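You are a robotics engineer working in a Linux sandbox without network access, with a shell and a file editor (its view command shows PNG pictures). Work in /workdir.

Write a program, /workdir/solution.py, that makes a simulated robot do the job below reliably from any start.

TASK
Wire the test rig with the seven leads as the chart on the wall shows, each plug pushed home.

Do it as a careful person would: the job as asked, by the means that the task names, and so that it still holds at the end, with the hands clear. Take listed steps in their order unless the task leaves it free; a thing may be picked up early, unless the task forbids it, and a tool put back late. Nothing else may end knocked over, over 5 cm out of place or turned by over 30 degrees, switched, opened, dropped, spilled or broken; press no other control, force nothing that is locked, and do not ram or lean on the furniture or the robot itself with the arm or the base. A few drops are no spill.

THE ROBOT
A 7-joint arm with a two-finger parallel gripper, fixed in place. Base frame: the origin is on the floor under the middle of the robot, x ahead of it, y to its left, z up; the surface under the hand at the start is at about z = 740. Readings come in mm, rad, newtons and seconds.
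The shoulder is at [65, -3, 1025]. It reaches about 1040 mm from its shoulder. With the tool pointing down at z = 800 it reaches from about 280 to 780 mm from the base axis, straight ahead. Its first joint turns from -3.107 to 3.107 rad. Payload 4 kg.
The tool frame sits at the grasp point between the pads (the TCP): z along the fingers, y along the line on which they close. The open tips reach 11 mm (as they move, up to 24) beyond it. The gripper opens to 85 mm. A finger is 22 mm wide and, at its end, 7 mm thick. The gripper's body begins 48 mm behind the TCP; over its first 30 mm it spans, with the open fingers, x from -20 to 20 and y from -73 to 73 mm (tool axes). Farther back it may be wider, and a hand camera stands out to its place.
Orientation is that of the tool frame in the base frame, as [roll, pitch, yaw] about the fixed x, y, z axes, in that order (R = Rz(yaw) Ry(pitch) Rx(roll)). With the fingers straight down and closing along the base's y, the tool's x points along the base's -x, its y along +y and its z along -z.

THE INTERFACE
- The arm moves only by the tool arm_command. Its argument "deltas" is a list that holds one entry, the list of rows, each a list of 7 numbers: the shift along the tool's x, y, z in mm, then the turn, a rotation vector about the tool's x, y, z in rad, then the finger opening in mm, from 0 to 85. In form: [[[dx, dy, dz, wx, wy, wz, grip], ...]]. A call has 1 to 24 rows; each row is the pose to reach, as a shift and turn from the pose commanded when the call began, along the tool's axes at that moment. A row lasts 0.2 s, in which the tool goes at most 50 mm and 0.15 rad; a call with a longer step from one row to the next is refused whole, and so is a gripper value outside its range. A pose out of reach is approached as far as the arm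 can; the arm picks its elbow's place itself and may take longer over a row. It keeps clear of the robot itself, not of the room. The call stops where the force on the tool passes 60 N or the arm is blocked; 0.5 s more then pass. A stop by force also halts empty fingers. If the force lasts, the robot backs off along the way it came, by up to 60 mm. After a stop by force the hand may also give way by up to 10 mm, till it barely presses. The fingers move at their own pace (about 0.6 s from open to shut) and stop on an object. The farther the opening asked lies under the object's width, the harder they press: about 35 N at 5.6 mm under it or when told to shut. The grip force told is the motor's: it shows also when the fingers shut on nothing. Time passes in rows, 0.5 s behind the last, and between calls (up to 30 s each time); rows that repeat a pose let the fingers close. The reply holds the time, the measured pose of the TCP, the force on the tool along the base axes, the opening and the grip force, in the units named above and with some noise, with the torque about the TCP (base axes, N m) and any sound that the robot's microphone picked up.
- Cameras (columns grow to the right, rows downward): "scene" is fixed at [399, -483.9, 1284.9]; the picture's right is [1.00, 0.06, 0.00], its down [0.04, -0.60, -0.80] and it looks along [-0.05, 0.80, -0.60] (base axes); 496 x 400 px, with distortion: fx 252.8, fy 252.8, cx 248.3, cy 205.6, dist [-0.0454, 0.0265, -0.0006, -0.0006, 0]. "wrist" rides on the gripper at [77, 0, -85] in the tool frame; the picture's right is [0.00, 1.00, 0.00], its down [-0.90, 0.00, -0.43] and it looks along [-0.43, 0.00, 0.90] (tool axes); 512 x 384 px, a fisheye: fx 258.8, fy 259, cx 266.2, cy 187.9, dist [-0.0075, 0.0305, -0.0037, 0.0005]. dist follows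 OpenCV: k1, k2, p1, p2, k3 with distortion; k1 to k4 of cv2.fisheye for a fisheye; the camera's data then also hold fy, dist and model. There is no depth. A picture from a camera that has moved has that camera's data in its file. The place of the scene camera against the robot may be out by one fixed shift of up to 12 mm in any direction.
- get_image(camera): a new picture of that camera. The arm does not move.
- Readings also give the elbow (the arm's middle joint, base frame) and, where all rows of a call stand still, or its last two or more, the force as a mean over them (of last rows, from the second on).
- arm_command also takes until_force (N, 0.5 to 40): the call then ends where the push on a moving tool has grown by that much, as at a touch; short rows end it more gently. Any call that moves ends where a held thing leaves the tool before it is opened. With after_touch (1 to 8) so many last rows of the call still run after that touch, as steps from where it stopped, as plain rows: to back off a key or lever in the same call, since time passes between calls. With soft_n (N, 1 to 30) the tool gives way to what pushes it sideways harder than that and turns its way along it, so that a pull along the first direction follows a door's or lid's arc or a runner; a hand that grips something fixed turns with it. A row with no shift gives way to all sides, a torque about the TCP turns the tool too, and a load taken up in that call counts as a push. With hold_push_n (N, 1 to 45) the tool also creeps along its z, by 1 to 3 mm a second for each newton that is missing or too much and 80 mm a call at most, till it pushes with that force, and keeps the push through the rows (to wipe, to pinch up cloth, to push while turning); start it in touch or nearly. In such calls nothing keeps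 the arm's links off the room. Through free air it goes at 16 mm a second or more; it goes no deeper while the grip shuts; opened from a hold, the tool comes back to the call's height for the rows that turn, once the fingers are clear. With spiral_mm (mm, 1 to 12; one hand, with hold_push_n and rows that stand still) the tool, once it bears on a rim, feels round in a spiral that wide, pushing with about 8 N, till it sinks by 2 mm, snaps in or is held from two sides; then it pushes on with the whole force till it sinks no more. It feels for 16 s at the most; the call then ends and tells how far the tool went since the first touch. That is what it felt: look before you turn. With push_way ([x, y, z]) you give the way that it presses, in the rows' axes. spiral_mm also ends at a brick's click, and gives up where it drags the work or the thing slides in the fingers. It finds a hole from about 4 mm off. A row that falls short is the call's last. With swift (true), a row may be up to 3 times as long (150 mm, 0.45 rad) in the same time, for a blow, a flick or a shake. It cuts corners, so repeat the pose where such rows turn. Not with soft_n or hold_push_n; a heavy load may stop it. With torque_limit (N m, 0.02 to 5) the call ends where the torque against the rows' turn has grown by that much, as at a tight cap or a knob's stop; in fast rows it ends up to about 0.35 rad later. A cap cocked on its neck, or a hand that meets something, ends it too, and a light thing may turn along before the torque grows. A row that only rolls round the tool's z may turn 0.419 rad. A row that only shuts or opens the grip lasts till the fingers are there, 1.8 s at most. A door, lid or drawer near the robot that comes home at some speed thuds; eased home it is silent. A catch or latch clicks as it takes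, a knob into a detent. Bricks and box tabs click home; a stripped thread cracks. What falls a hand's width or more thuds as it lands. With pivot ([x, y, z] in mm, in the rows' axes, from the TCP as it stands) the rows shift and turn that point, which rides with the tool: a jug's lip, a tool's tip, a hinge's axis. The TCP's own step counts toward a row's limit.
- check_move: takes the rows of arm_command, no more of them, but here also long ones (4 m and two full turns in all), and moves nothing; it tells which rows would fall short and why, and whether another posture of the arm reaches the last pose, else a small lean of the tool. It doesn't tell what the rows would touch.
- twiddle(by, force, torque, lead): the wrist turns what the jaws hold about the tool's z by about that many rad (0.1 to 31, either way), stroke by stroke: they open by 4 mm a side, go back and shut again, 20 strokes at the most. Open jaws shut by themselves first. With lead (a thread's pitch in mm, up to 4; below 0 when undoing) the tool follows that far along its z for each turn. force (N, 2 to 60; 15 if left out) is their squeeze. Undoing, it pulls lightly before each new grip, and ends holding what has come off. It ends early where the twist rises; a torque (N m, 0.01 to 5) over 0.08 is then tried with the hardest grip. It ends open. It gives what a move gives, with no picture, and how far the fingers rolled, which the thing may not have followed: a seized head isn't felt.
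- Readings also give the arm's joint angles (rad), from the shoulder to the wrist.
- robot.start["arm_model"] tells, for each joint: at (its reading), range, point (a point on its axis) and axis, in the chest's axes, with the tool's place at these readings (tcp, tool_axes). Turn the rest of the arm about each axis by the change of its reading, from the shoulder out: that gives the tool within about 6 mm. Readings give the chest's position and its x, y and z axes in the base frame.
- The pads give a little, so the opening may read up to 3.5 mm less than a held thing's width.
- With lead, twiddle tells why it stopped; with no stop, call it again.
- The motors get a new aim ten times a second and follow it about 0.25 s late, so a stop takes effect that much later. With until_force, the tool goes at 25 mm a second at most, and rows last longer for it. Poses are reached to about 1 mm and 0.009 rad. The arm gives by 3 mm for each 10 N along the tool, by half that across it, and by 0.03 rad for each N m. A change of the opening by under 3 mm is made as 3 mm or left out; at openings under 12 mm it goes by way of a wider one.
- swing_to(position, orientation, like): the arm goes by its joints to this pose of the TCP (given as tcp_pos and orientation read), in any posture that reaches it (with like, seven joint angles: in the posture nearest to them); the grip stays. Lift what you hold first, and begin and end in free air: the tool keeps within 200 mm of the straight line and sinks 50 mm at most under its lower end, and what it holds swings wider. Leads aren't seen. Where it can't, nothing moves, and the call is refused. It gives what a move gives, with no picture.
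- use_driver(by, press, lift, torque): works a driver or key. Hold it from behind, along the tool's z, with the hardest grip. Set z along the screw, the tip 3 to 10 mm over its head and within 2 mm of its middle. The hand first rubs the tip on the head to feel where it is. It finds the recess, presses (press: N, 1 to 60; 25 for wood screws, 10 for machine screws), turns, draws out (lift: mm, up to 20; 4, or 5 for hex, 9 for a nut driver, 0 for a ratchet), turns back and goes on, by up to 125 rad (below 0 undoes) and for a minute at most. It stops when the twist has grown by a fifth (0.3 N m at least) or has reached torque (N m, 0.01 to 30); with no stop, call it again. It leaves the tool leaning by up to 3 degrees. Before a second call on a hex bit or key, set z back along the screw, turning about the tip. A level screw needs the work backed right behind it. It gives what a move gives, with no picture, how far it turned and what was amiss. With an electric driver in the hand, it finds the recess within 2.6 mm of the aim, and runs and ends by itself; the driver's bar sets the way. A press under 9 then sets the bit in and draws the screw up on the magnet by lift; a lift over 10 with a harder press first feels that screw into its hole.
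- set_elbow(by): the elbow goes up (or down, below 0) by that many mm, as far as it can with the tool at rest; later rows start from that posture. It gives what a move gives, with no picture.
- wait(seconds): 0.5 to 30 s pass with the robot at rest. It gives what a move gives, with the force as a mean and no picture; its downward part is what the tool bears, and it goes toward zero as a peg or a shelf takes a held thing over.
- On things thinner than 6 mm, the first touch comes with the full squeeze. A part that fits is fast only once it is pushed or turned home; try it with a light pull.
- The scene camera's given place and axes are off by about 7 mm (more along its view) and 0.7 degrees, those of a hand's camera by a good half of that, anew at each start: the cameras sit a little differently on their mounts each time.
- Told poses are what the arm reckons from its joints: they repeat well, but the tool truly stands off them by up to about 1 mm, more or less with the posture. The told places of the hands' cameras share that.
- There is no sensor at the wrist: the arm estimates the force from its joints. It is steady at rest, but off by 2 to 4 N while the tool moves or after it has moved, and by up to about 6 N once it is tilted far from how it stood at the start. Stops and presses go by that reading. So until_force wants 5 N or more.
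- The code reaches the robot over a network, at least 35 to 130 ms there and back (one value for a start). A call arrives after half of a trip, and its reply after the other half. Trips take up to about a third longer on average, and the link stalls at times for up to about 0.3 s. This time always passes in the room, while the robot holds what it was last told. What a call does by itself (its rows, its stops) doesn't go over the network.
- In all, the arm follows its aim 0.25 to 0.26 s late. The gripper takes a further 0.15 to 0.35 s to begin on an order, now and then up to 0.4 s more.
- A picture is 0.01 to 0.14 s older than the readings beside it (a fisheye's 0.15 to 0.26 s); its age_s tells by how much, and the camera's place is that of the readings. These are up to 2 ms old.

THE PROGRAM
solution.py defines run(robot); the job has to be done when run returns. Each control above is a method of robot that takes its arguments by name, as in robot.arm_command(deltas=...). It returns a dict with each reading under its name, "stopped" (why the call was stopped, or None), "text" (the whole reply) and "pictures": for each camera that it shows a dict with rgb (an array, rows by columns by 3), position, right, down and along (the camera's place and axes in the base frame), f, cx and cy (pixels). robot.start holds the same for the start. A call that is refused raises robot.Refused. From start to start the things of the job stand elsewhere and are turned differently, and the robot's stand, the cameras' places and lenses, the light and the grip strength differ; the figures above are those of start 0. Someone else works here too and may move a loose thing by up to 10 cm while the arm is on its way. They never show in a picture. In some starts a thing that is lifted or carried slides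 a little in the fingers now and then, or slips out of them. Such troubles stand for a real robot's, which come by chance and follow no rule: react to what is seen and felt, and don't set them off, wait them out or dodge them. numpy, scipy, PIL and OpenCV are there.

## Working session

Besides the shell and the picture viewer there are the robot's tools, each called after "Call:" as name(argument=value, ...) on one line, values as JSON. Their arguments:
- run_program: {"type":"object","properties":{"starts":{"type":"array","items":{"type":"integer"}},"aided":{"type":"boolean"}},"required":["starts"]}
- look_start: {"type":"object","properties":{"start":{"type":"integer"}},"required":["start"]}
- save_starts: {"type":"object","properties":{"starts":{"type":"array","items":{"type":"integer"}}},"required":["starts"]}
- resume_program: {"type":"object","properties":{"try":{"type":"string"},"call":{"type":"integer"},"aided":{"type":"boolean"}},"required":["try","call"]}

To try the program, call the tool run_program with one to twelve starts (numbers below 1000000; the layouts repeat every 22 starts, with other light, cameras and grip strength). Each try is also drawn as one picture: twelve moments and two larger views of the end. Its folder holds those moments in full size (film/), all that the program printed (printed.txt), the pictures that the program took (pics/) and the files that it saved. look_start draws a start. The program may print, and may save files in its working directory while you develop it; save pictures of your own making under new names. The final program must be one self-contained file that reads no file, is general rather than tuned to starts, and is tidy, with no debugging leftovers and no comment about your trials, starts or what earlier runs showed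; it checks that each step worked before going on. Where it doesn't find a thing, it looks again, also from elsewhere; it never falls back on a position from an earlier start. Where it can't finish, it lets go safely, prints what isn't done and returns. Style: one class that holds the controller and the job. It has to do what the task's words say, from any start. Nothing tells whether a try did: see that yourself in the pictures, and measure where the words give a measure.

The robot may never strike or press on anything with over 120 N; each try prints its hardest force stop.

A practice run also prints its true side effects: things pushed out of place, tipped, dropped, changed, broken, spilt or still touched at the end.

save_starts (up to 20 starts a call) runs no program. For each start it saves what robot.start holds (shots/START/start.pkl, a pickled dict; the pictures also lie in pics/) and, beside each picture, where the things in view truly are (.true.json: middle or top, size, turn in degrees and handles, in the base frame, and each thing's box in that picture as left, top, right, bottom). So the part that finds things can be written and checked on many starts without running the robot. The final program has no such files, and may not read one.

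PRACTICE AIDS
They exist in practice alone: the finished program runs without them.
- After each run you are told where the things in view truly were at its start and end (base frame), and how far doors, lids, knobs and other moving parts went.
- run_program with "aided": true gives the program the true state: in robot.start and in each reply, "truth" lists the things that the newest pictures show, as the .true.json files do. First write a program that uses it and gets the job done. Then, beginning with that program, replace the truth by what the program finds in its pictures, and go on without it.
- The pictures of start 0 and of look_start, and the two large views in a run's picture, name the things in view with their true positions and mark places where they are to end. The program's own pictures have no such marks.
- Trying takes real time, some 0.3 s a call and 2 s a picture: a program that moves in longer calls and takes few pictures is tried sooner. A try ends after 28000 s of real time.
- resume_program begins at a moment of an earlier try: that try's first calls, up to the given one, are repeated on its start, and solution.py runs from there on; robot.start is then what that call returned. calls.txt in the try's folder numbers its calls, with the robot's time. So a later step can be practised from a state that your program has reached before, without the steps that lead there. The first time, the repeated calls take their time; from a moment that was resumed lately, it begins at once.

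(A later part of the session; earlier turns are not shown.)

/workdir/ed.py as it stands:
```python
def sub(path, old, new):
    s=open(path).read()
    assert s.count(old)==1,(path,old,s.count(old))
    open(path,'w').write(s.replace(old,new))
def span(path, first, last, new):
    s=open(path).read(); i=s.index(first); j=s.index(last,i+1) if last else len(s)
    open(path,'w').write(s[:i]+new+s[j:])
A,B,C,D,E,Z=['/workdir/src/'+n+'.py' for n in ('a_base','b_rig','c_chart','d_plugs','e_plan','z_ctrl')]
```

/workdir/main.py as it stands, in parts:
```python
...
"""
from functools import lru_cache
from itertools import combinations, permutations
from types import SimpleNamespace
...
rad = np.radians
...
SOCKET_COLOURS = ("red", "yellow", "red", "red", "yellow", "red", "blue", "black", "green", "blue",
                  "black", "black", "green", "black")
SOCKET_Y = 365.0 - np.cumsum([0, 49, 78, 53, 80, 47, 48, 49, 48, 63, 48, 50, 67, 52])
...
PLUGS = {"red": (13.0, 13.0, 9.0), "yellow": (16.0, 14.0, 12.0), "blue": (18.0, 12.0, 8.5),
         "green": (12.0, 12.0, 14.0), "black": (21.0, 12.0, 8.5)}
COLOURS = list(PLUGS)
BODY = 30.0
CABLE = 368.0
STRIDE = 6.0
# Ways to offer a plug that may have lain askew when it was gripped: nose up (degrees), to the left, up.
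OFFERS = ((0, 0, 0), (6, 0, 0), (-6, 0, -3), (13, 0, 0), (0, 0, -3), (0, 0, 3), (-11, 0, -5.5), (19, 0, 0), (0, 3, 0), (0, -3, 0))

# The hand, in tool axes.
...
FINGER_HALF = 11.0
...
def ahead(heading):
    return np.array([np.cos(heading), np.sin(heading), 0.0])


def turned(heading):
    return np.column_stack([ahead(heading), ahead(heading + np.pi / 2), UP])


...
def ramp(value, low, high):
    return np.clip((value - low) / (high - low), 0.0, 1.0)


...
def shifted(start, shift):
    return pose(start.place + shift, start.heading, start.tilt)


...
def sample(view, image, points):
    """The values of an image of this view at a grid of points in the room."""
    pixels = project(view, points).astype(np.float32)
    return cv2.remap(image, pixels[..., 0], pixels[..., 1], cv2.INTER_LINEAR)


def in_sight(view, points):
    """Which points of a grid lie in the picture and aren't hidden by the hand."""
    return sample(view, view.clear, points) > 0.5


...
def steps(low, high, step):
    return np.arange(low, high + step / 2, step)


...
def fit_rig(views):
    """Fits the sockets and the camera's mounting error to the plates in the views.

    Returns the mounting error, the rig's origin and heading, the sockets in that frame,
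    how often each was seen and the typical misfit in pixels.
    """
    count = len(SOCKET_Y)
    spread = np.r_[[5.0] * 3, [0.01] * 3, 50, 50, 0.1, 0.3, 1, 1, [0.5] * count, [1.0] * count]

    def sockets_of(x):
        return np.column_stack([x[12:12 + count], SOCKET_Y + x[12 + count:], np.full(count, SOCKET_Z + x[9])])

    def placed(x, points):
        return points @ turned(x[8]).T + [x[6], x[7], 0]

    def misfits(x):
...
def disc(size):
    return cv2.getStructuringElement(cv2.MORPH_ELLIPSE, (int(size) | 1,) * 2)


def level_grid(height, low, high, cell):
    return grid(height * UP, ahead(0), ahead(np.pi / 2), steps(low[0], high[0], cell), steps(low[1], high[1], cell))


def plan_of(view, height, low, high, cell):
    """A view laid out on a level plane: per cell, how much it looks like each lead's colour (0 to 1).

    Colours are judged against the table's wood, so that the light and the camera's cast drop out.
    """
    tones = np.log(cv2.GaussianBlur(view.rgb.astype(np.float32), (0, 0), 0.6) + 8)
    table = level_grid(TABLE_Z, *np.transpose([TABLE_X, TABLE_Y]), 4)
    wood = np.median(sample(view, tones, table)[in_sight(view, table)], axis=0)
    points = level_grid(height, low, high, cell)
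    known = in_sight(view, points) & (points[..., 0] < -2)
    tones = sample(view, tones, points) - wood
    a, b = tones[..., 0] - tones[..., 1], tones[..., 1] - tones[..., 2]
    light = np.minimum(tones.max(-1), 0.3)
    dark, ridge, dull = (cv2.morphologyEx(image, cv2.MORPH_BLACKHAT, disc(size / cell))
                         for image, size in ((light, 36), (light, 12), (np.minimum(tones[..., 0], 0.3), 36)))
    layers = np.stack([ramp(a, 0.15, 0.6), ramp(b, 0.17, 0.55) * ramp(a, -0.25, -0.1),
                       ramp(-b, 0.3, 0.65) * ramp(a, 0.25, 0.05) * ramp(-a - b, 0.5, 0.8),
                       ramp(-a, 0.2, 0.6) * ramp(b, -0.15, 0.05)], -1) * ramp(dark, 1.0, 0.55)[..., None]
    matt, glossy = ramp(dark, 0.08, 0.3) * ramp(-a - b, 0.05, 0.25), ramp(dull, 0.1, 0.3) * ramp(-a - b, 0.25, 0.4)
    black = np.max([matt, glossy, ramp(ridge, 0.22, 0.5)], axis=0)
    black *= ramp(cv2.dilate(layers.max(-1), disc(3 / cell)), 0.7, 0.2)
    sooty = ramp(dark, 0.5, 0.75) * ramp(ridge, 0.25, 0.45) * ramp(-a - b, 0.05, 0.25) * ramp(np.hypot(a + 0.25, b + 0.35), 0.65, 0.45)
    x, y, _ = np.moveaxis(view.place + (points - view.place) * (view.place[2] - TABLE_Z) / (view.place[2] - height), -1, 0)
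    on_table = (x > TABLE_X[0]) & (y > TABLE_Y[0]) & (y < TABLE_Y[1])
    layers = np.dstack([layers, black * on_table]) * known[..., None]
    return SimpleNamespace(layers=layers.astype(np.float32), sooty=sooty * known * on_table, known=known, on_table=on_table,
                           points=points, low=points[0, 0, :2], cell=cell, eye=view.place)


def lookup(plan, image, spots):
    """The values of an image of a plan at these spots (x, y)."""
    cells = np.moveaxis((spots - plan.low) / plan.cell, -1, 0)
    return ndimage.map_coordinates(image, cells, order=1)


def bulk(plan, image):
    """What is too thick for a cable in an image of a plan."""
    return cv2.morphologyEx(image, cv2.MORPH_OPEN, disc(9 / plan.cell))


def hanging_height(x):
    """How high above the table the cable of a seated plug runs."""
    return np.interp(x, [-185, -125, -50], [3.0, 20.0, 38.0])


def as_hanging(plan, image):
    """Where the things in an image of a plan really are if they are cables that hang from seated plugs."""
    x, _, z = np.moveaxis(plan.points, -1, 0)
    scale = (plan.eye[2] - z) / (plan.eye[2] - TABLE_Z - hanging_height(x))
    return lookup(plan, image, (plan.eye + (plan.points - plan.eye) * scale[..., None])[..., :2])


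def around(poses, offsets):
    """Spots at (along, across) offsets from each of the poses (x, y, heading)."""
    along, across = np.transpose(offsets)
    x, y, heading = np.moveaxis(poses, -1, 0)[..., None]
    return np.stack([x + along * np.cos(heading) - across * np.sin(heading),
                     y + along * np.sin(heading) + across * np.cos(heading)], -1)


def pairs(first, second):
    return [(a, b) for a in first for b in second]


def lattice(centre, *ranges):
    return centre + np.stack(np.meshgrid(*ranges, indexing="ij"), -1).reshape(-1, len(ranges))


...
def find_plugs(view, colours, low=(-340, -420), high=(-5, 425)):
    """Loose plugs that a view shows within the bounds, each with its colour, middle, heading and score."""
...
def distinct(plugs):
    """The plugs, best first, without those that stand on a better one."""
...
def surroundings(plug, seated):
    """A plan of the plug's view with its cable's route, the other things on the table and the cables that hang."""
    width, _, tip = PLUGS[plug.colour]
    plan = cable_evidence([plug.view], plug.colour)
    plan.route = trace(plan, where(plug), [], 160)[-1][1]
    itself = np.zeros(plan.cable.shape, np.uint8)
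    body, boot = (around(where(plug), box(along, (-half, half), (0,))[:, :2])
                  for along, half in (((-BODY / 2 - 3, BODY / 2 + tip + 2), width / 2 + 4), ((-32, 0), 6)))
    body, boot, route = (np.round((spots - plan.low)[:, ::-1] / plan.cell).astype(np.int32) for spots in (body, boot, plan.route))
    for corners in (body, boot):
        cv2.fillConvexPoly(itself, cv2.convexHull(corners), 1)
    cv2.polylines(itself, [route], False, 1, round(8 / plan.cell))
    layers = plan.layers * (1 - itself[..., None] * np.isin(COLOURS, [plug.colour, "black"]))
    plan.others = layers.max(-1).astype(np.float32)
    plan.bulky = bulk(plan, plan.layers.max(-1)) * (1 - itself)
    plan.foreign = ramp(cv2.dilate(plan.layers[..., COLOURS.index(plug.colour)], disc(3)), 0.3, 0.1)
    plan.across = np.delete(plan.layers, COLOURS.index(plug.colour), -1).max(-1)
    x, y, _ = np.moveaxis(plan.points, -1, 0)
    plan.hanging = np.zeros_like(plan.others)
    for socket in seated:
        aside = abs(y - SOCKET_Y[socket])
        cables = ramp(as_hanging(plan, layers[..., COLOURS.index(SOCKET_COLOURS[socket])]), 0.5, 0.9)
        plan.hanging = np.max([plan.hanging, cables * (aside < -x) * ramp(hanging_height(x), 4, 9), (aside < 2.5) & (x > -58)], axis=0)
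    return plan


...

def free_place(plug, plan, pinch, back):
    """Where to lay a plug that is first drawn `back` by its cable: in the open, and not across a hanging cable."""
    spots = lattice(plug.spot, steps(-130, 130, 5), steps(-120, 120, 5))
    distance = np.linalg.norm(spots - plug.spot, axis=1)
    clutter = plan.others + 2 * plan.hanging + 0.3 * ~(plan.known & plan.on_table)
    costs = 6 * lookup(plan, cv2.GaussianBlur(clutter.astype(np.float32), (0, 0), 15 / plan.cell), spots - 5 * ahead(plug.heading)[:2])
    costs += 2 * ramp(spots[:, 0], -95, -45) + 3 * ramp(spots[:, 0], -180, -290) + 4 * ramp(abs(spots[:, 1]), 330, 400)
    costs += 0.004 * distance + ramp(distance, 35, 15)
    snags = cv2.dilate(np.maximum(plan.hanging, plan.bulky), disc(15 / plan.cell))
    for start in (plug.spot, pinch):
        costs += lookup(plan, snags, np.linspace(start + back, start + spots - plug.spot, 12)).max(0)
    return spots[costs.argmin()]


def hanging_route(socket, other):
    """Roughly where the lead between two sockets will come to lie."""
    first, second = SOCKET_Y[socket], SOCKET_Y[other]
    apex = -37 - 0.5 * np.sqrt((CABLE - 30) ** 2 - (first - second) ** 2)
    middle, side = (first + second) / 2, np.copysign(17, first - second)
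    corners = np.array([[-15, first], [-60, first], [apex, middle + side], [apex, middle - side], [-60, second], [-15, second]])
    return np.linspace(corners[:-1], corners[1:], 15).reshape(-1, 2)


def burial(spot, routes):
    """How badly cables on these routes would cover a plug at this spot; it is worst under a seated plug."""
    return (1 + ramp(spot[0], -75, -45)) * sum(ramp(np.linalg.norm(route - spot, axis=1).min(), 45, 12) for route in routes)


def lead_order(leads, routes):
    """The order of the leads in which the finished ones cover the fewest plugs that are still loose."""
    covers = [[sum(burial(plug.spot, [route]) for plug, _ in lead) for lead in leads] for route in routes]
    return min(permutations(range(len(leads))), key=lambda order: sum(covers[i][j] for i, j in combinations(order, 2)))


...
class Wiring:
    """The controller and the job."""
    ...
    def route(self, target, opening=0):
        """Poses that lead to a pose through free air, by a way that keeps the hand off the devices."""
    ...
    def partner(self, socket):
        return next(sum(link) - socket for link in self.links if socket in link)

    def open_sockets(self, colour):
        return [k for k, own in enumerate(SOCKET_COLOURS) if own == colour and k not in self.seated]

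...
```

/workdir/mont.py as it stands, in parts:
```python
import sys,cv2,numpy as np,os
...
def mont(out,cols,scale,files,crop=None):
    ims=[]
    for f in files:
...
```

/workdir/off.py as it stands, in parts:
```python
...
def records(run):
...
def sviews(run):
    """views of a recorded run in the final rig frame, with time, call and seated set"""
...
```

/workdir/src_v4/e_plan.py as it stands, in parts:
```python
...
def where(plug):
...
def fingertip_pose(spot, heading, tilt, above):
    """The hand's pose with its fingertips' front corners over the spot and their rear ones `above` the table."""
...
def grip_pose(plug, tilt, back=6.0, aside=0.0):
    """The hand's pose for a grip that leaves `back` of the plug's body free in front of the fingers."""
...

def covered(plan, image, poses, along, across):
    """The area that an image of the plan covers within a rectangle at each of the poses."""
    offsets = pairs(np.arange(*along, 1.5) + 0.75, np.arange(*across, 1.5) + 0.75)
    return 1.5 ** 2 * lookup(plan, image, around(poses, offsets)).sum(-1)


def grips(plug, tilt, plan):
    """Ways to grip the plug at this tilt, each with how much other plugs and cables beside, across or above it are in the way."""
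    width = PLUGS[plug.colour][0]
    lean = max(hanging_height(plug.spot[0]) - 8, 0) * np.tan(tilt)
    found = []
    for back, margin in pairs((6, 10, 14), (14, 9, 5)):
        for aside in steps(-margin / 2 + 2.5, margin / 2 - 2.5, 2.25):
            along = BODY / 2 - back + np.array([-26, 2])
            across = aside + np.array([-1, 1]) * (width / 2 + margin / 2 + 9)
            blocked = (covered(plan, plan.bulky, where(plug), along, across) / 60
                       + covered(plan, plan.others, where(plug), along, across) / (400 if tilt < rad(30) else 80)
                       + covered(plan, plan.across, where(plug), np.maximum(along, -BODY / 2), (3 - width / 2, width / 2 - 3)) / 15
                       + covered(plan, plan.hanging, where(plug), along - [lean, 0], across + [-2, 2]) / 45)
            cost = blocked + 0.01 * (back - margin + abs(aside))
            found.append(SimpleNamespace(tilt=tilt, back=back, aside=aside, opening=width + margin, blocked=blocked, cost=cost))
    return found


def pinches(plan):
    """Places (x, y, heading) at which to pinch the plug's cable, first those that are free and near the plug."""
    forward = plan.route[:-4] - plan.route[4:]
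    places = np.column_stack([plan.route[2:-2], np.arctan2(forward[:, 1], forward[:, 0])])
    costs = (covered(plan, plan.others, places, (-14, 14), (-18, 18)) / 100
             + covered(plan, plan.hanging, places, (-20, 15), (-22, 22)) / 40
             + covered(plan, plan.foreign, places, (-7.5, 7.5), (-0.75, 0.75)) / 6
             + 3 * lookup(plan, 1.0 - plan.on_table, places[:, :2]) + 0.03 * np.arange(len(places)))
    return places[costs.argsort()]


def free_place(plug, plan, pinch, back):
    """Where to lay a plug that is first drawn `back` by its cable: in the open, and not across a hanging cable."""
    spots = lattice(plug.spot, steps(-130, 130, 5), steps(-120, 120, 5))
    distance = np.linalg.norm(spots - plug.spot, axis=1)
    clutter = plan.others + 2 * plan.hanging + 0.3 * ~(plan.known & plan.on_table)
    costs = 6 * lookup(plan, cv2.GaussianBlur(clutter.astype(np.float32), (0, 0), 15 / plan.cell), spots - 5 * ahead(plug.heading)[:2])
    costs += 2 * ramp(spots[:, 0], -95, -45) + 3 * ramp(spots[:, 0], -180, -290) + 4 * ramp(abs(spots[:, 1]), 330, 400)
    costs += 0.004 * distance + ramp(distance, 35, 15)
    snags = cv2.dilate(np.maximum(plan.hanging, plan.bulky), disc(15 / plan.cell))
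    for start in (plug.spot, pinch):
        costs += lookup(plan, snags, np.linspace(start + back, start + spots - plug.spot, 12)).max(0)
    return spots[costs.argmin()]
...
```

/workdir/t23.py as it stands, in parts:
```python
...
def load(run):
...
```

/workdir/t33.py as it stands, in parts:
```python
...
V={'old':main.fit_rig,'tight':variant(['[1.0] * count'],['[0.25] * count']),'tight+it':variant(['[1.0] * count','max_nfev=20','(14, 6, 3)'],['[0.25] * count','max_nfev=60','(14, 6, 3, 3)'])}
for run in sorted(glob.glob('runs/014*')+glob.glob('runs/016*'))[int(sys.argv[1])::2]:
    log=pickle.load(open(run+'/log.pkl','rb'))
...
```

View /workdir/v/a.png

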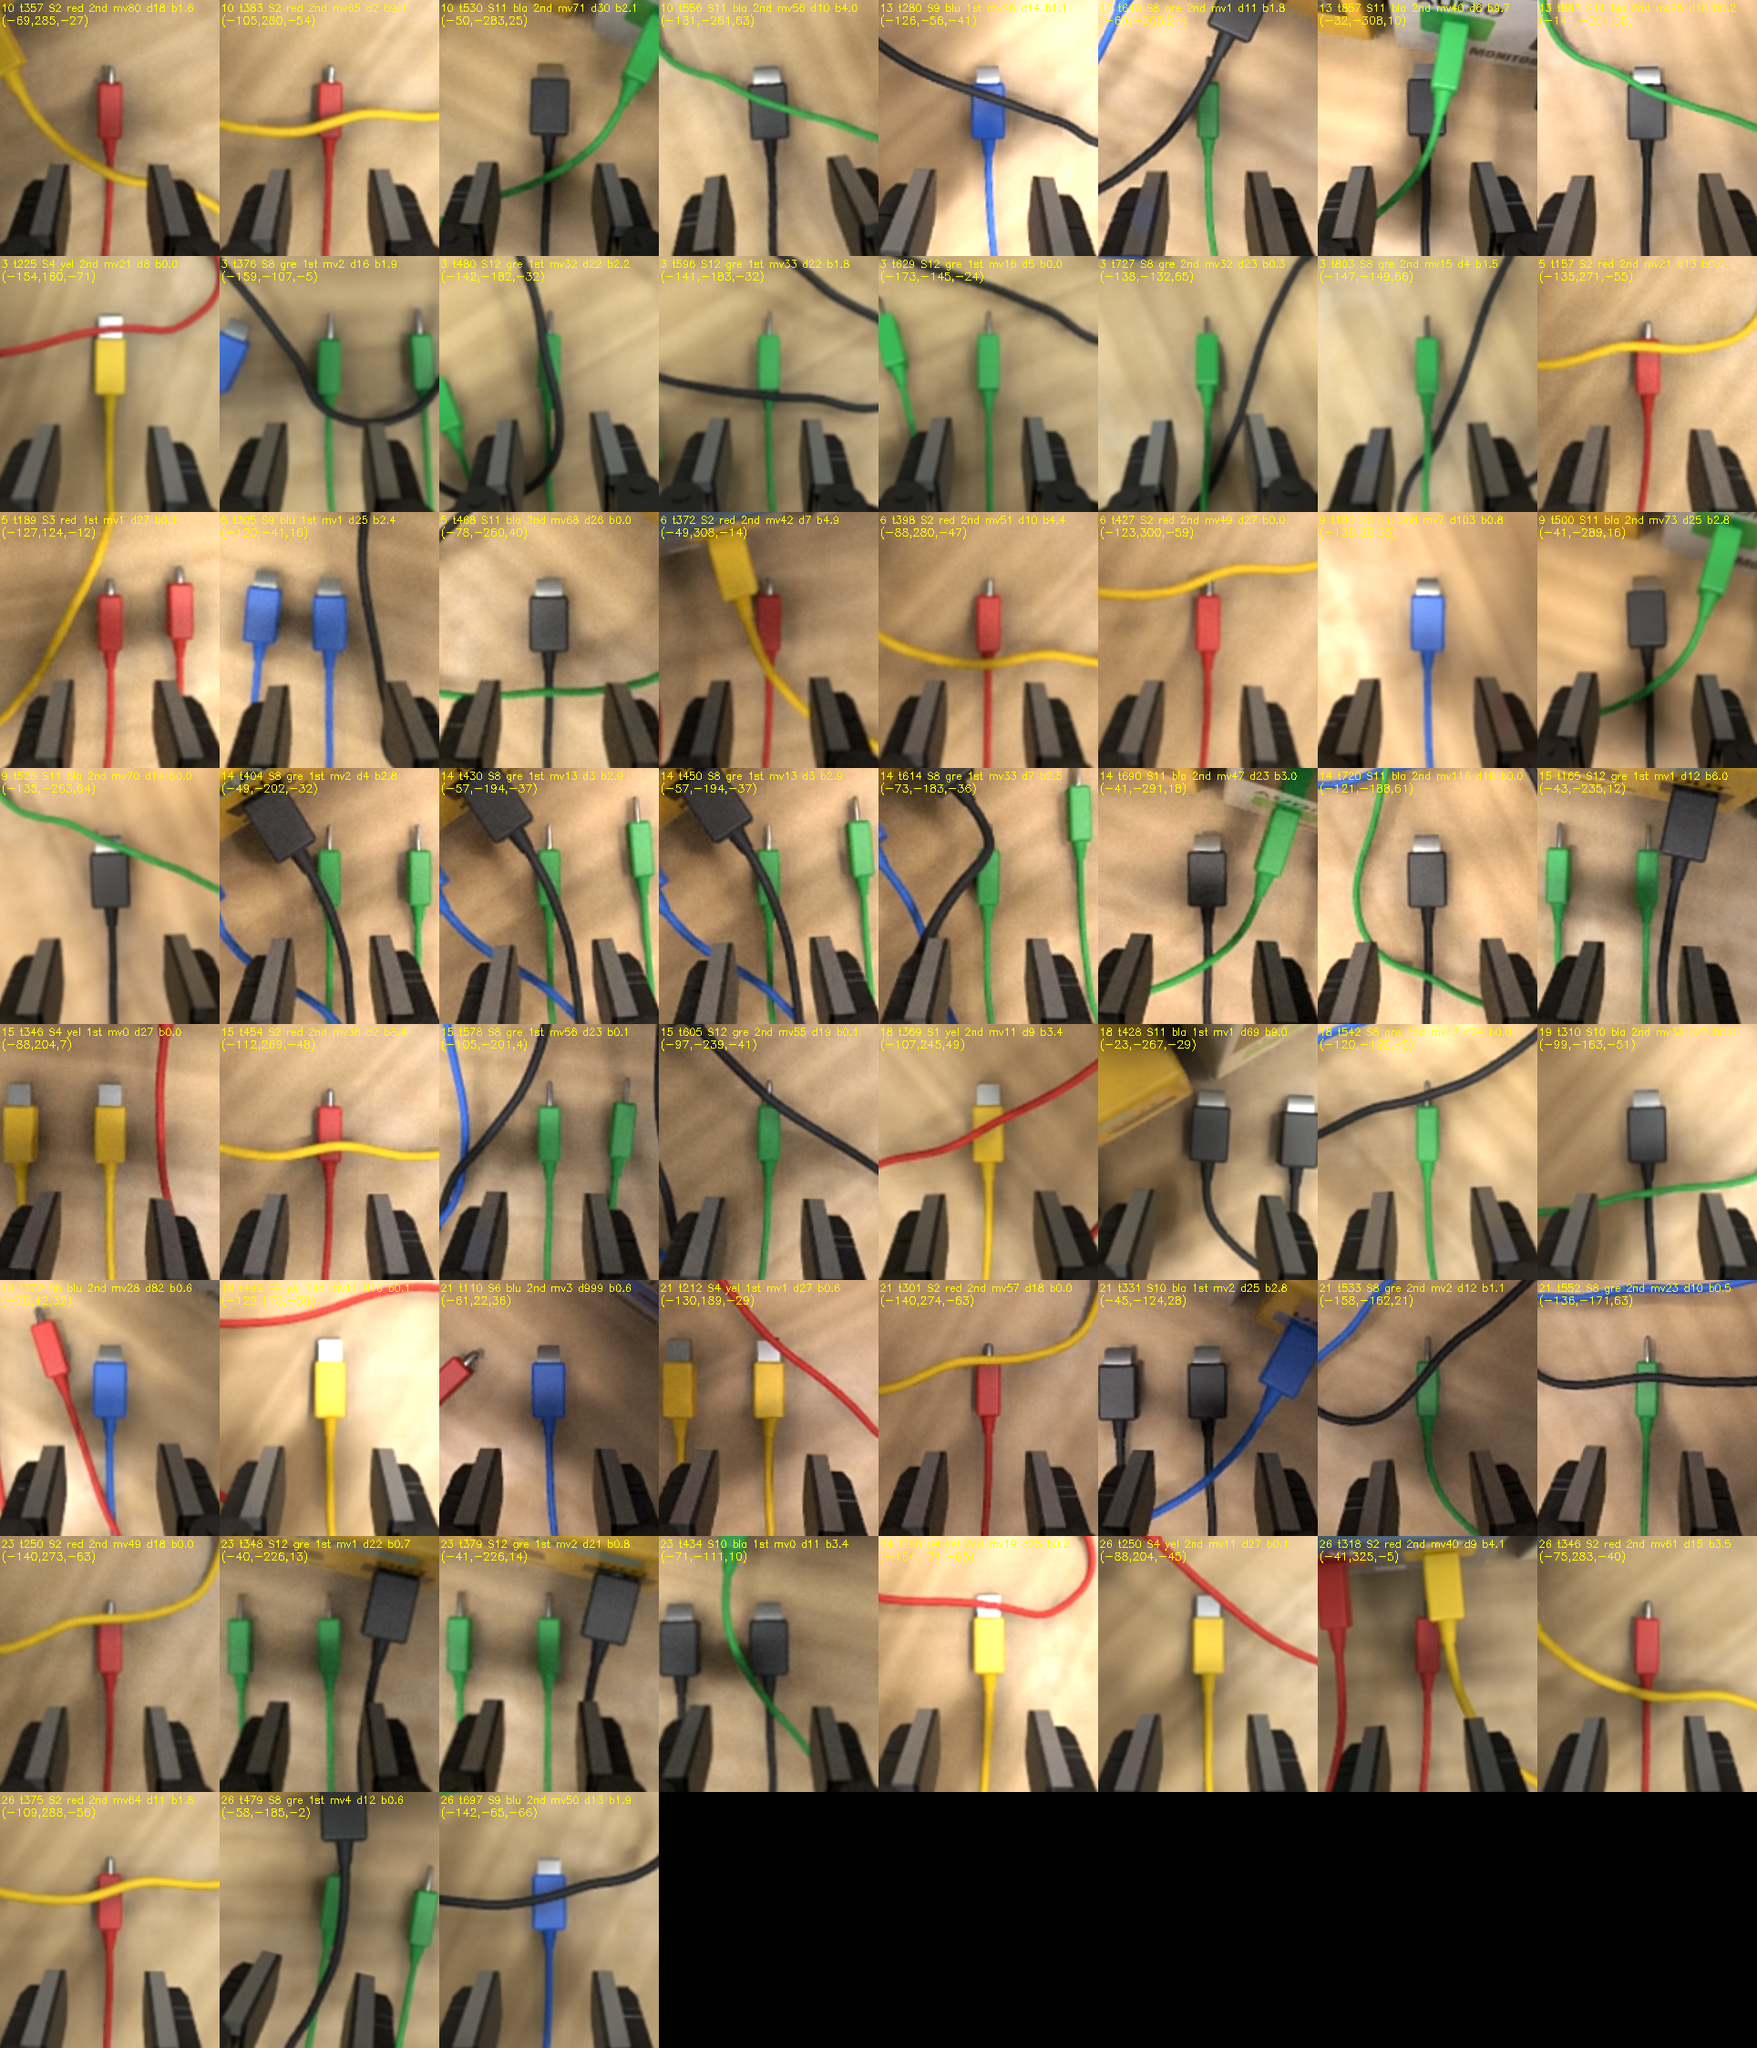

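```bash
cd /workdir; cat > t38.py <<'EOF'
import pickle,sys,glob,numpy as np
np.set_printoptions(linewidth=200,suppress=True,precision=2)
for run in sorted(glob.glob('runs/'+sys.argv[1])):
    log=pickle.load(open(run+'/log.pkl','rb')); n_s=0; worst=np.zeros(7); ts=0
    for i,(n,kw,r) in enumerate(log):
        if n=='swing_to':
            n_s+=1
            if isinstance(r,str) or (len(sys.argv)>2): print('  ',i,last['time'],np.array(last['joint angles']),np.array(last['tcp_pos']).round(),'->',np.array(kw['like']),np.array(kw['position']).round(),r if isinstance(r,str) else (r['time'],np.array(r['joint angles'])))
            if not isinstance(r,str): ts+=r['time']-last['time']
        if isinstance(r,dict) and 'tcp_pos' in r: last=r; worst=np.maximum(worst,np.abs(r['joint angles']))
    print(run,n_s,round(ts),worst)
EOF
python3 t38.py '016*'; python3 t38.py 016_start26 v | tail -12; python3 -c "
import pickle;l=pickle.load(open('runs/016_start26/log.pkl','rb'));print([j['range'] for j in l[0][2]['arm_model']['joints']] if 'joints' in l[0][2]['arm_model'] else l[0][2]['arm_model'])"
```

```text
runs/016_start14 5 32 [1.98 1.24 1.21 2.46 2.94 1.55 2.52]
runs/016_start15 11 89 [2.17 1.56 2.4  2.5  2.8  2.05 3.06]
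runs/016_start18 3 24 [1.89 1.06 1.39 2.45 2.68 1.41 2.42]
runs/016_start19 6 42 [1.97 1.11 1.22 2.28 2.78 1.29 2.62]
runs/016_start21 5 38 [1.96 1.14 1.29 2.23 2.82 1.46 2.84]
runs/016_start23 4 34 [2.18 1.24 1.39 2.32 2.69 1.78 2.47]
runs/016_start24 10 89 [2.85 1.24 2.28 2.46 3.02 1.66 3.06]
   395 651.3 [ 1.57  0.68  2.18  2.29  2.28 -1.12 -2.16] [380.  38. 979.] -> [ 0.17 -0.11  0.    2.26  0.1   0.65 -0.24] [380.  38. 979.] it found no way there; nothing moved
   410 666.3 [ 1.37  0.9   2.26  2.29  2.17 -1.4  -1.96] [380.  37. 978.] -> [ 0.17 -0.11  0.    2.26  0.1   0.65 -0.24] [380.  38. 979.] it found no way there; nothing moved
runs/016_start26 14 95 [1.94 1.39 2.44 2.49 2.69 1.7  2.97]
   30 64.2 [-1.42  0.38 -1.91  2.24 -2.43 -0.83  2.24] [380.  38. 979.] -> [ 0.17 -0.11  0.    2.26  0.1   0.65 -0.24] [380.  38. 979.] (74.8, array([ 0.16, -0.11,  0.  ,  2.27,  0.08,  0.64, -0.22]))
   83 154.9 [ 1.4  -0.28  1.    2.29  0.55  0.75 -0.74] [379.  37. 978.] -> [ 0.17 -0.11  0.    2.26  0.1   0.65 -0.24] [380.  38. 979.] (158.8, array([ 0.19, -0.11,  0.02,  2.26,  0.11,  0.65, -0.25]))
   164 277.7 [ 1.41 -0.29  1.    2.29  0.56  0.75 -0.75] [379.  37. 978.] -> [ 0.17 -0.11  0.    2.26  0.1   0.65 -0.24] [380.  38. 979.] (281.7, array([ 0.17, -0.1 , -0.  ,  2.26,  0.1 ,  0.65, -0.24]))
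   240 406.6 [ 1.15 -0.43  1.66  2.06  0.34  0.76  0.38] [ 380. -233.  978.] -> [-0.83  0.12  0.    2.02 -0.36  0.79  1.06] [ 380. -232.  979.] (412.4, array([-0.78,  0.12,  0.05,  2.03, -0.37,  0.78,  1.07]))
   352 574.1 [ 0.21  0.23  1.25  2.05  2.48 -0.92 -1.75] [ 380. -232.  978.] -> [-0.83  0.12  0.    2.02 -0.36  0.79  1.06] [ 380. -232.  979.] (585.5, array([-0.76,  0.12,  0.08,  2.03, -0.39,  0.78,  1.09]))
   375 616.1 [-1.42 -0.42 -1.13  2.24 -0.65  0.83  0.64] [380.  38. 978.] -> [ 0.17 -0.11  0.    2.26  0.1   0.65 -0.24] [380.  38. 979.] (621.8, array([ 0.12, -0.1 , -0.04,  2.26,  0.09,  0.65, -0.23]))
   395 651.3 [ 1.57  0.68  2.18  2.29  2.28 -1.12 -2.16] [380.  38. 979.] -> [ 0.17 -0.11  0.    2.26  0.1   0.65 -0.24] [380.  38. 979.] it found no way there; nothing moved
   410 666.3 [ 1.37  0.9   2.26  2.29  2.17 -1.4  -1.96] [380.  37. 978.] -> [ 0.17 -0.11  0.    2.26  0.1   0.65 -0.24] [380.  38. 979.] it found no way there; nothing moved
   425 681.4 [ 1.18  1.1   2.39  2.28  2.13 -1.7  -1.79] [380.  38. 979.] -> [ 0.17 -0.11  0.    2.26  0.1   0.65 -0.24] [380.  38. 979.] (693.4, array([ 0.19, -0.11,  0.02,  2.26,  0.1 ,  0.65, -0.24]))
   461 756.4 [ 0.31  0.66  1.78  2.05  2.12 -1.38 -1.34] [ 379. -232.  979.] -> [-0.83  0.12  0.    2.02 -0.36  0.79  1.06] [ 380. -232.  979.] (768.5, array([-0.81,  0.12,  0.02,  2.03, -0.37,  0.78,  1.07]))
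   521 843.6 [ 1.2  -0.76  1.38  2.05  0.81  1.   -0.12] [ 380. -233.  979.] -> [-0.83  0.12  0.    2.02 -0.36  0.79  1.06] [ 380. -232.  979.] (849.6, array([-0.8 ,  0.13,  0.04,  2.03, -0.37,  0.79,  1.07]))
runs/016_start26 14 95 [1.94 1.39 2.44 2.49 2.69 1.7  2.97]
{'at': [0.92171, 0.27629, -0.01309, 1.51704, 0.00157, 1.34722, 2.20505], 'range': [[-3.05433, 3.05433], [-2.19911, 2.19911], [-3.05433, 3.05433], [0.03491, 2.53073], [-3.05433, 3.05433], [-2.04204, 2.04204], [-3.05433, 3.05433]], 'point': [[60.0, 0.0, -128.4], [64.3, -3.3, 0.0], [104.1, 38.6, 202.4], [133.6, 88.1, 404.8], [249.2, 255.5, 358.8], [310.4, 338.7, 335.5], [310.1, 339.2, 168.0]], 'axis': [[0.0, 0.0, 1.0], [-0.7966, 0.6045, 0.0], [-0.1649, -0.2173, -0.9621], [-0.8042, 0.5944, 0.0036], [-0.5791, -0.7848, 0.2207], [-0.8044, 0.5941, 0.0021], [0.001, -0.0021, 1.0]], 'slides': [False, False, False, False, False, False, False], 'tcp': [309.9, 339.5, 26.0], 'tool_axes': [[-1.0, 0.0019, 0.001], [0.0019, 1.0, 0.0021], [-0.001, 0.0021, -1.0]]}
```

```bash
cd /workdir; python3 - <<'EOF'
from ed import *
sub(A,"OFFERS = ((0, 0, 0), (6, 0, 0), (-6, 0, -3), (13, 0, 0), (0, 0, -3), (0, 0, 3), (-11, 0, -5.5), (19, 0, 0), (0, 3, 0), (0, -3, 0))",
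 "OFFERS = ((0, 0, 0), (0, -2.5, 0), (0, 2.5, 0), (6, 0, 0), (-6, 0, -3), (13, 0, 0), (0, 0, -3), (0, 0, 3), (-11, 0, -5.5), (19, 0, 0))")
sub(A,"from functools import lru_cache\n","from contextlib import suppress\nfrom functools import lru_cache\n")
sub(A,"STRIDE = 6.0\n","STRIDE = 6.0\n# With the TCP this high, the fingers are beyond the reach of a lead that is plugged in.\nFREE_Z = 985.0\n")
sub(B,"[0.5] * count, [1.0] * count]","[0.5] * count, [0.4] * count]")
sub(D,"sooty = ramp(dark, 0.5, 0.75)","sooty = ramp(dark, 0.4, 0.65)")
sub(D,"sooty=sooty * known * on_table","sooty=(sooty * known * on_table).astype(np.float32)")
sub(E,'''    layers = plan.layers * (1 - itself[..., None] * np.isin(COLOURS, [plug.colour, "black"]))
''','''    layers = plan.layers * (1 - itself[..., None] * np.isin(COLOURS, [plug.colour, "black"]))
    if plug.colour != "black":
        layers[..., -1] = np.maximum(layers[..., -1], cv2.morphologyEx(plan.sooty, cv2.MORPH_CLOSE, disc(3)))
''')
sub(E,'''    plan.across = np.delete(plan.layers, COLOURS.index(plug.colour), -1).max(-1)
''','''    plan.across = np.delete(np.maximum(plan.layers, layers), COLOURS.index(plug.colour), -1).max(-1)
''')
span(E,'def free_place','def hanging_route','''def free_spots(plug, plan):
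    """Spots round the plug at which it might be laid, and how poorly each suits: best are those in the open."""
    spots = lattice(plug.spot, steps(-130, 130, 5), steps(-120, 120, 5))
    clutter = plan.others + 2 * plan.hanging + 0.3 * ~(plan.known & plan.on_table)
    costs = 6 * lookup(plan, cv2.GaussianBlur(clutter.astype(np.float32), (0, 0), 15 / plan.cell), spots - 5 * ahead(plug.heading)[:2])
    costs += 2 * ramp(spots[:, 0], -95, -45) + 3 * ramp(spots[:, 0], -180, -290) + 4 * ramp(abs(spots[:, 1]), 330, 400)
    return spots, costs + 0.004 * np.linalg.norm(spots - plug.spot, axis=1)


def tugging_goal(plug, plan, pinch, back):
    """Where to lay a plug that is first drawn `back` by its cable, so that the way there crosses no hanging cable."""
    spots, costs = free_spots(plug, plan)
    costs += ramp(np.linalg.norm(spots - plug.spot, axis=1), 35, 15)
    snags = cv2.dilate(np.maximum(plan.hanging, plan.bulky), disc(15 / plan.cell))
    for start in (plug.spot, pinch):
        costs += lookup(plan, snags, np.linspace(start + back, start + spots - plug.spot, 12)).max(0)
    return spots[costs.argmin()]


def parking_place(plug, plan, routes):
    """A place (x, y, heading) for the plug where cables on these routes won't cover it; None if none is better than its own."""
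    spots, costs = free_spots(plug, plan)
    from_cable = spots - plan.route[-1]
    headings = np.arctan2(from_cable[:, 1], from_cable[:, 0])
    slack = np.linalg.norm(plug.spot - plan.route[-1]) - np.linalg.norm(from_cable, axis=1)
    costs += 2 * ramp(slack, 0, -40) + 2 * ramp(slack, 60, 130) + 2 * ramp(abs(headings), rad(35), rad(70)) + 2 * burial(spots, routes)
    best = costs.argmin()
    better = costs[best] < 3 and burial(spots[best], routes) < burial(plug.spot, routes) - 0.6
    return np.append(spots[best], headings[best]) if better else None


''')
span(E,'def burial','def lead_order','''def burial(spots, routes):
    """How badly cables on these routes would cover a plug at each of the spots; it is worst under a seated plug."""
    gaps = [np.linalg.norm(route - spots[..., None, :], axis=-1).min(-1) for route in routes]
    return (1 + ramp(spots[..., 0], -75, -45)) * sum(ramp(gap, 45, 12) for gap in gaps)


''')
EOF
cat > t39.py <<'EOF'
# parking plans on the first survey of logged runs
from off import *
from mont import mont
links=[(0,2),(1,4),(3,5),(6,9),(7,10),(8,12),(11,13)]
ims=[]
for run in sorted(glob.glob('runs/014*')+glob.glob('runs/016*')):
    V=[v for v in sviews(run)[13:] if v.place[2]>1060 and v.place[2]<1120 and not v.seated and abs(v.place[0]+160)<45][-3:]
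    w=Wiring(SimpleNamespace(start=records(run)[0][2])); w.links=links; w.say=lambda *a:None
    found=distinct([p for v in V for p in find_plugs(v,COLOURS)])
    w.loose=[p for c in COLOURS for p in [q for q in found if q.colour==c][:len(w.open_sockets(c))]]
    leads=[l for c in COLOURS for l in w.leads(V,c)]
    routes=[hanging_route(l[0][1],w.partner(l[0][1])) for l in leads]; order=lead_order(leads,routes)
    G=level_grid(744,(-340,-430),(10,430),1.0); im=np.zeros(G.shape,np.uint8)
    for v in sorted(V,key=lambda v:abs(v.place[1])):
        m=in_sight(v,G)&((abs(G[...,1]-v.place[1])<140)|(v is V[1])); im[m]=sample(v,v.rgb,G)[m]
    im=np.ascontiguousarray(im[::-1,::-1,::-1]); px=lambda s:(int(430-s[1]),int(10-s[0]))
    for turn,k in enumerate(order):
        for q in routes[k][::2]: cv2.circle(im,px(q),1,(255,255,255),-1)
        cv2.putText(im,str(turn),px(routes[k][37]),0,0.6,(255,255,255),2)
        for plug,s in leads[k]:
            before=[routes[j] for j in order[:turn]]
            b=max([burial(plug.spot,[r]) for r in before],default=0)
            if b>0.7:
                g=parking_place(plug,surroundings(plug,set()),before); cv2.putText(im,'%.1f'%b,px(plug.spot+[25,0]),0,0.5,(0,255,255),2)
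                if g is not None:
                    cv2.arrowedLine(im,px(plug.spot),px(g),(255,0,255),1); cv2.line(im,px(g[:2]-15*ahead(g[2])[:2]),px(g[:2]+15*ahead(g[2])[:2]),(255,0,255),5)
    cv2.putText(im,run[5:],(5,340),0,0.7,(0,255,255),2); ims.append(im)
mont('v/a.png',3,0.77,ims)
EOF
python3 build.py; python3 t39.py
```

```text
(no output)
```

View /workdir/v/a.png

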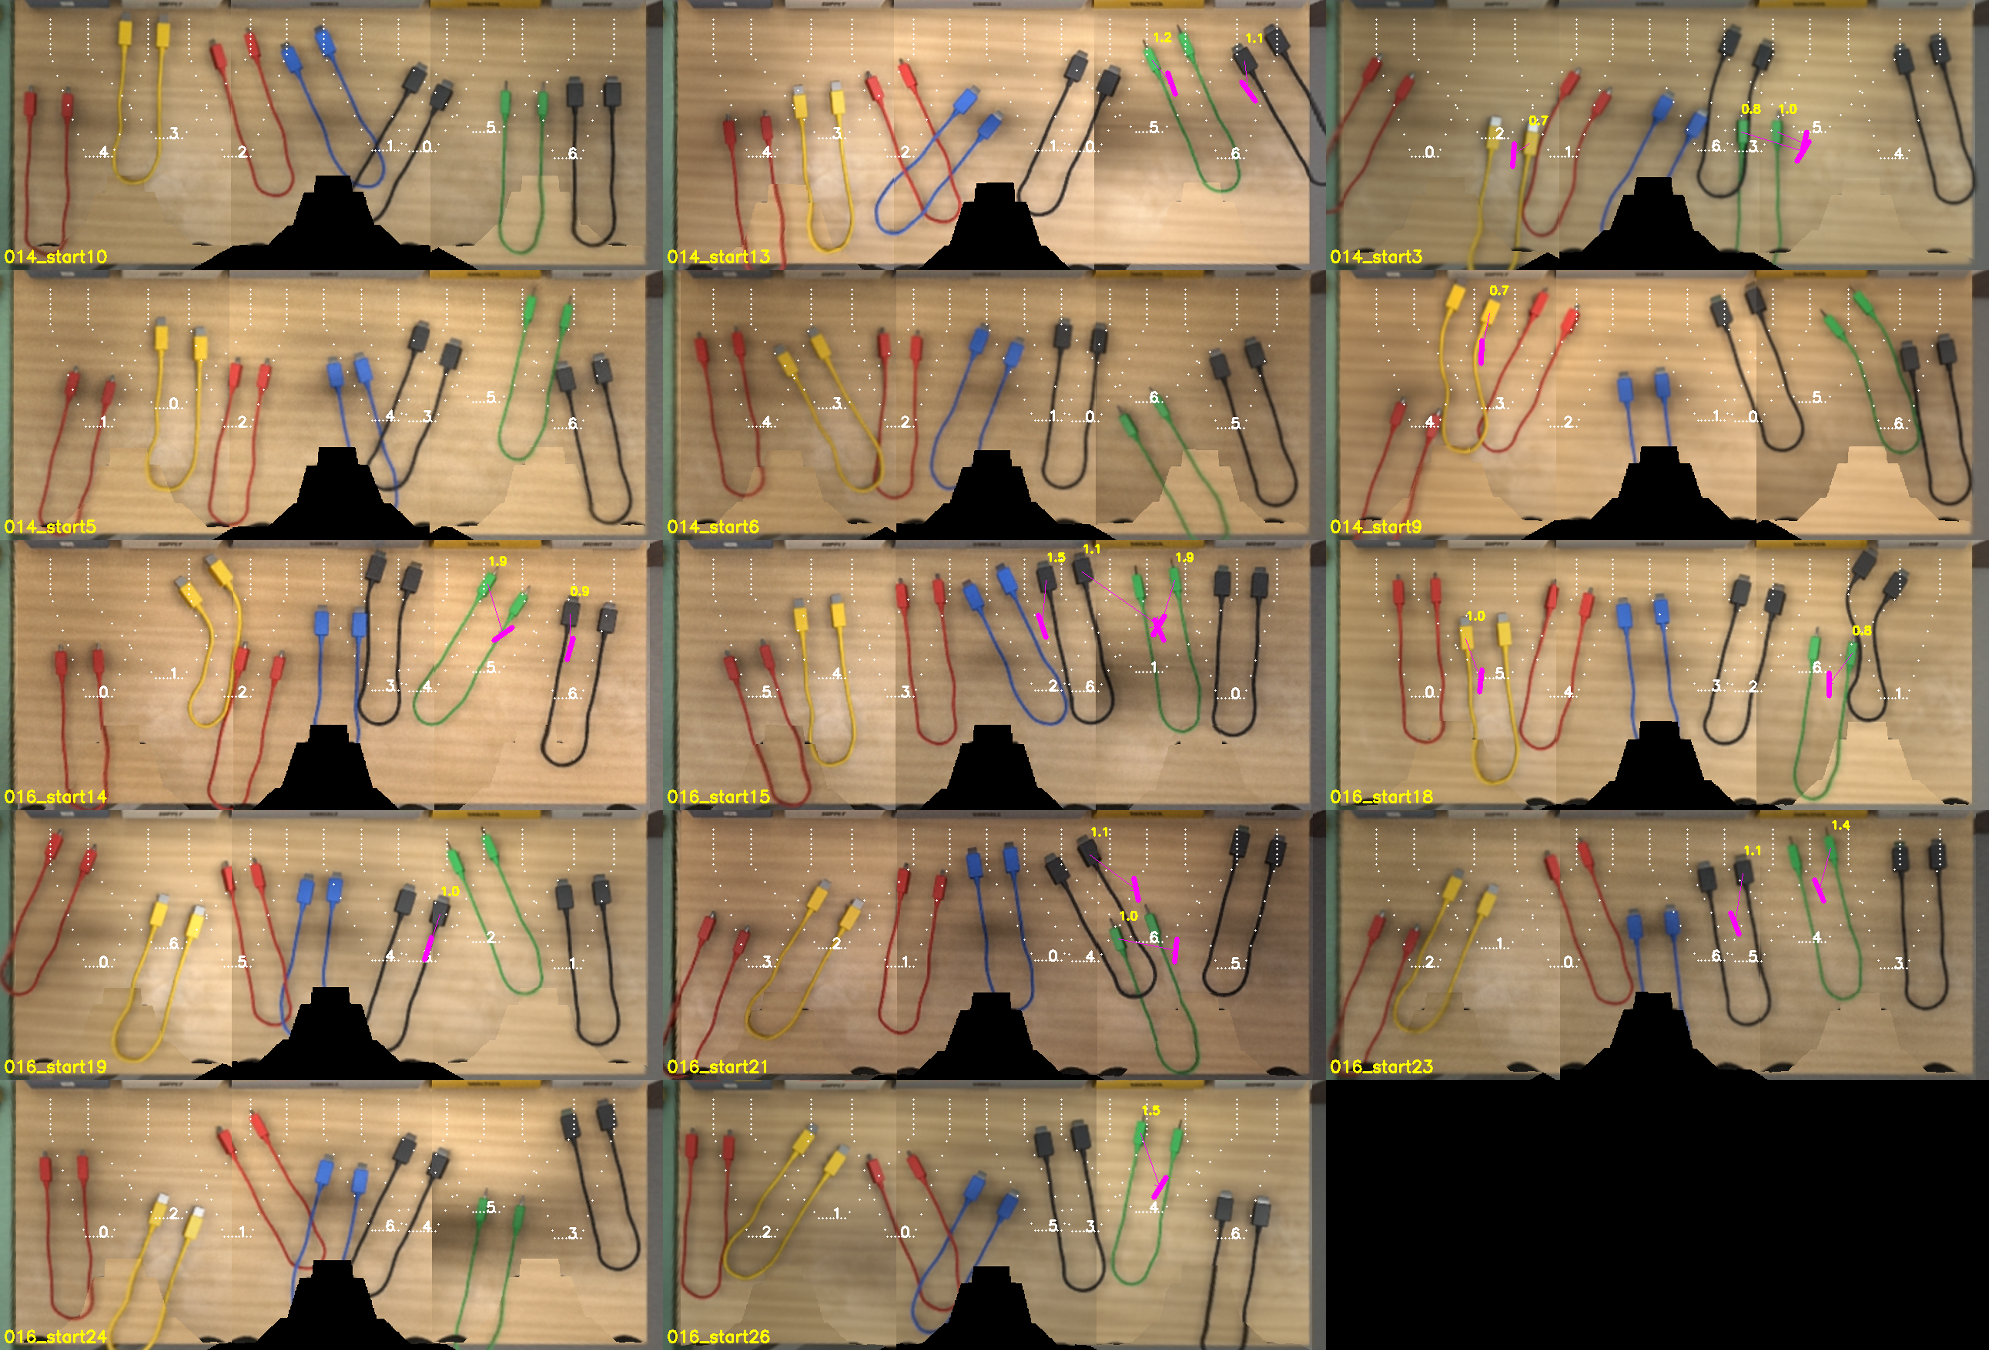

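```bash
cd /workdir; cp src_v4/e_plan.py src/e_plan.py; python3 - <<'EOF'
from ed import *
span(E,'''    layers = plan.layers * (1 - itself''','def covered','''    layers = plan.layers * (1 - itself[..., None] * np.isin(COLOURS, [plug.colour, "black"]))
    if plug.colour != "black":
        layers[..., -1] = np.maximum(layers[..., -1], cv2.morphologyEx(plan.sooty, cv2.MORPH_CLOSE, disc(3)))
    plan.others = layers.max(-1).astype(np.float32)
    plan.bulky = bulk(plan, plan.layers.max(-1)) * (1 - itself)
    plan.foreign = ramp(cv2.dilate(plan.layers[..., COLOURS.index(plug.colour)], disc(3)), 0.3, 0.1)
    x, y, _ = np.moveaxis(plan.points, -1, 0)
    plan.hanging, aloft = np.zeros_like(plan.others), np.zeros(layers.shape, bool)
    for socket in seated:
        aside, layer = abs(y - SOCKET_Y[socket]), COLOURS.index(SOCKET_COLOURS[socket])
        cables = ramp(as_hanging(plan, layers[..., layer]), 0.5, 0.9)
        plan.hanging = np.max([plan.hanging, cables * (aside < -x) * ramp(hanging_height(x), 4, 9), (aside < 2.5) & (x > -58)], axis=0)
        aloft[..., layer] |= (aside < 15 - x) & (x > -150)
    plan.lying = (layers * ~aloft).max(-1).astype(np.float32)
    return plan


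''')
span(E,'def grips','def pinches','''def grips(plug, tilt, plan):
    """Ways to grip the plug at this tilt, each with how much other plugs and cables beside, across or above it are in the way.

    A cable that hangs high enough is pushed aside by shut fingers that come down at an `entry` next to it.
    """
    width, height, _ = PLUGS[plug.colour]
    headroom = hanging_height(plug.spot[0] - 10)
    lean = max(headroom - 8, 0) * np.tan(tilt)
    entries = pairs((-18, 0, 15), steps(-24, 24, 8)) if headroom > height + 2 + 2 * FINGER_HALF * np.sin(tilt) else []

    def area(image, along, across):
        return covered(plan, image, where(plug), along, across)

    found = []
    for back in (6, 10, 14):
        along = BODY / 2 - back + np.array([-26, 2])
        overhead = along - [lean, 0]
        detours = [(0.4 + area(plan.hanging, overhead + entry[0], entry[1] + np.array([-13, 13])) / 30 + 0.005 * np.hypot(*entry), entry)
                   for entry in entries]
        for margin in (14, 9, 5):
            for aside in steps(-margin / 2 + 2.5, margin / 2 - 2.5, 2.25):
                across = aside + np.array([-1, 1]) * (width / 2 + margin / 2 + 9)
                beside, under = (area(image, along, across) / (400 if tilt < rad(30) else 80)
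                                 + area(image, np.maximum(along, -BODY / 2), (3 - width / 2, width / 2 - 3)) / 15
                                 for image in (plan.others, plan.lying))
                crowded = area(plan.bulky, along, across) / 60
                ways = [(crowded + beside + area(plan.hanging, overhead, across + [-2, 2]) / 45, None)]
                ways += [(area(np.minimum(plan.bulky, plan.lying), along, across) / 60 + under + cost, entry) for cost, entry in sorted(detours)[:3]]
                found += [SimpleNamespace(tilt=tilt, back=back, aside=aside, opening=width + margin, entry=entry, blocked=blocked,
                                          cost=blocked + 0.01 * (back - margin + abs(aside))) for blocked, entry in ways]
    return found


def way_in(plug, grip):
    """The hand's poses for a grip: where it comes down, where the fingers open, and where they shut."""
    target = grip_pose(plug, grip.tilt, grip.back, grip.aside)
    if grip.entry is None:
        return target, target, target
    hover = fingertip_pose(around(where(plug), [(BODY / 2 - grip.back, grip.aside)])[0], plug.heading, grip.tilt, PLUGS[plug.colour][1] + 2)
    return shifted(hover, turned(plug.heading)[:, :2] @ grip.entry), hover, target


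''')
EOF
python3 build.py; cat t29.py
```

```text
# grip choice on logged close views
from off import *
import re
for run in sys.argv[1:]:
    V=sviews('runs/'+run); log=pickle.load(open('runs/%s/log.pkl'%run,'rb')); st=[r['state'] for n,kw,r in log if isinstance(r,dict) and 'state' in r][-1]
    w=Wiring(SimpleNamespace(start=log[0][2])); w.origin,w.frame,w.sockets=np.array(st['origin']),np.array(st['frame']),np.array(st['sockets']); out=[]
    for l in open((glob.glob('runs/'+run+'/say.txt')+['runs/'+run+'/printed.txt'])[0]):
        if '== socket' in l: col=l.split()[4]; sock=int(l.split()[3])
        m=re.match(r'(\d+) plug \[\s*(\S+)\s+(\S+)\s*\] (\S+) (.*)',l)
        if not m or int(m[1])>700: continue
        v=min(V,key=lambda v:abs(v.t-float(m[1]))); w.seated=set(v.seated)
        plug=SimpleNamespace(colour=col,spot=np.array([float(m[2]),float(m[3])]),heading=rad(float(m[4])),view=v,score=1)
        t=time.time(); g=w.grip_for(plug,sock); st_=[round(np.degrees(t)) for t in rad([20,35,45]) if w.possible([drawn_back(grip_pose(plug,t),70)],30)][:1]
        out.append('S%d%s %.1f>T%d/%.1f'%(sock,st_,eval(m[5])[-2],round(np.degrees(g.tilt)),g.blocked))
    print(run,round(time.time()-t,2),*out,sep='; ')
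```

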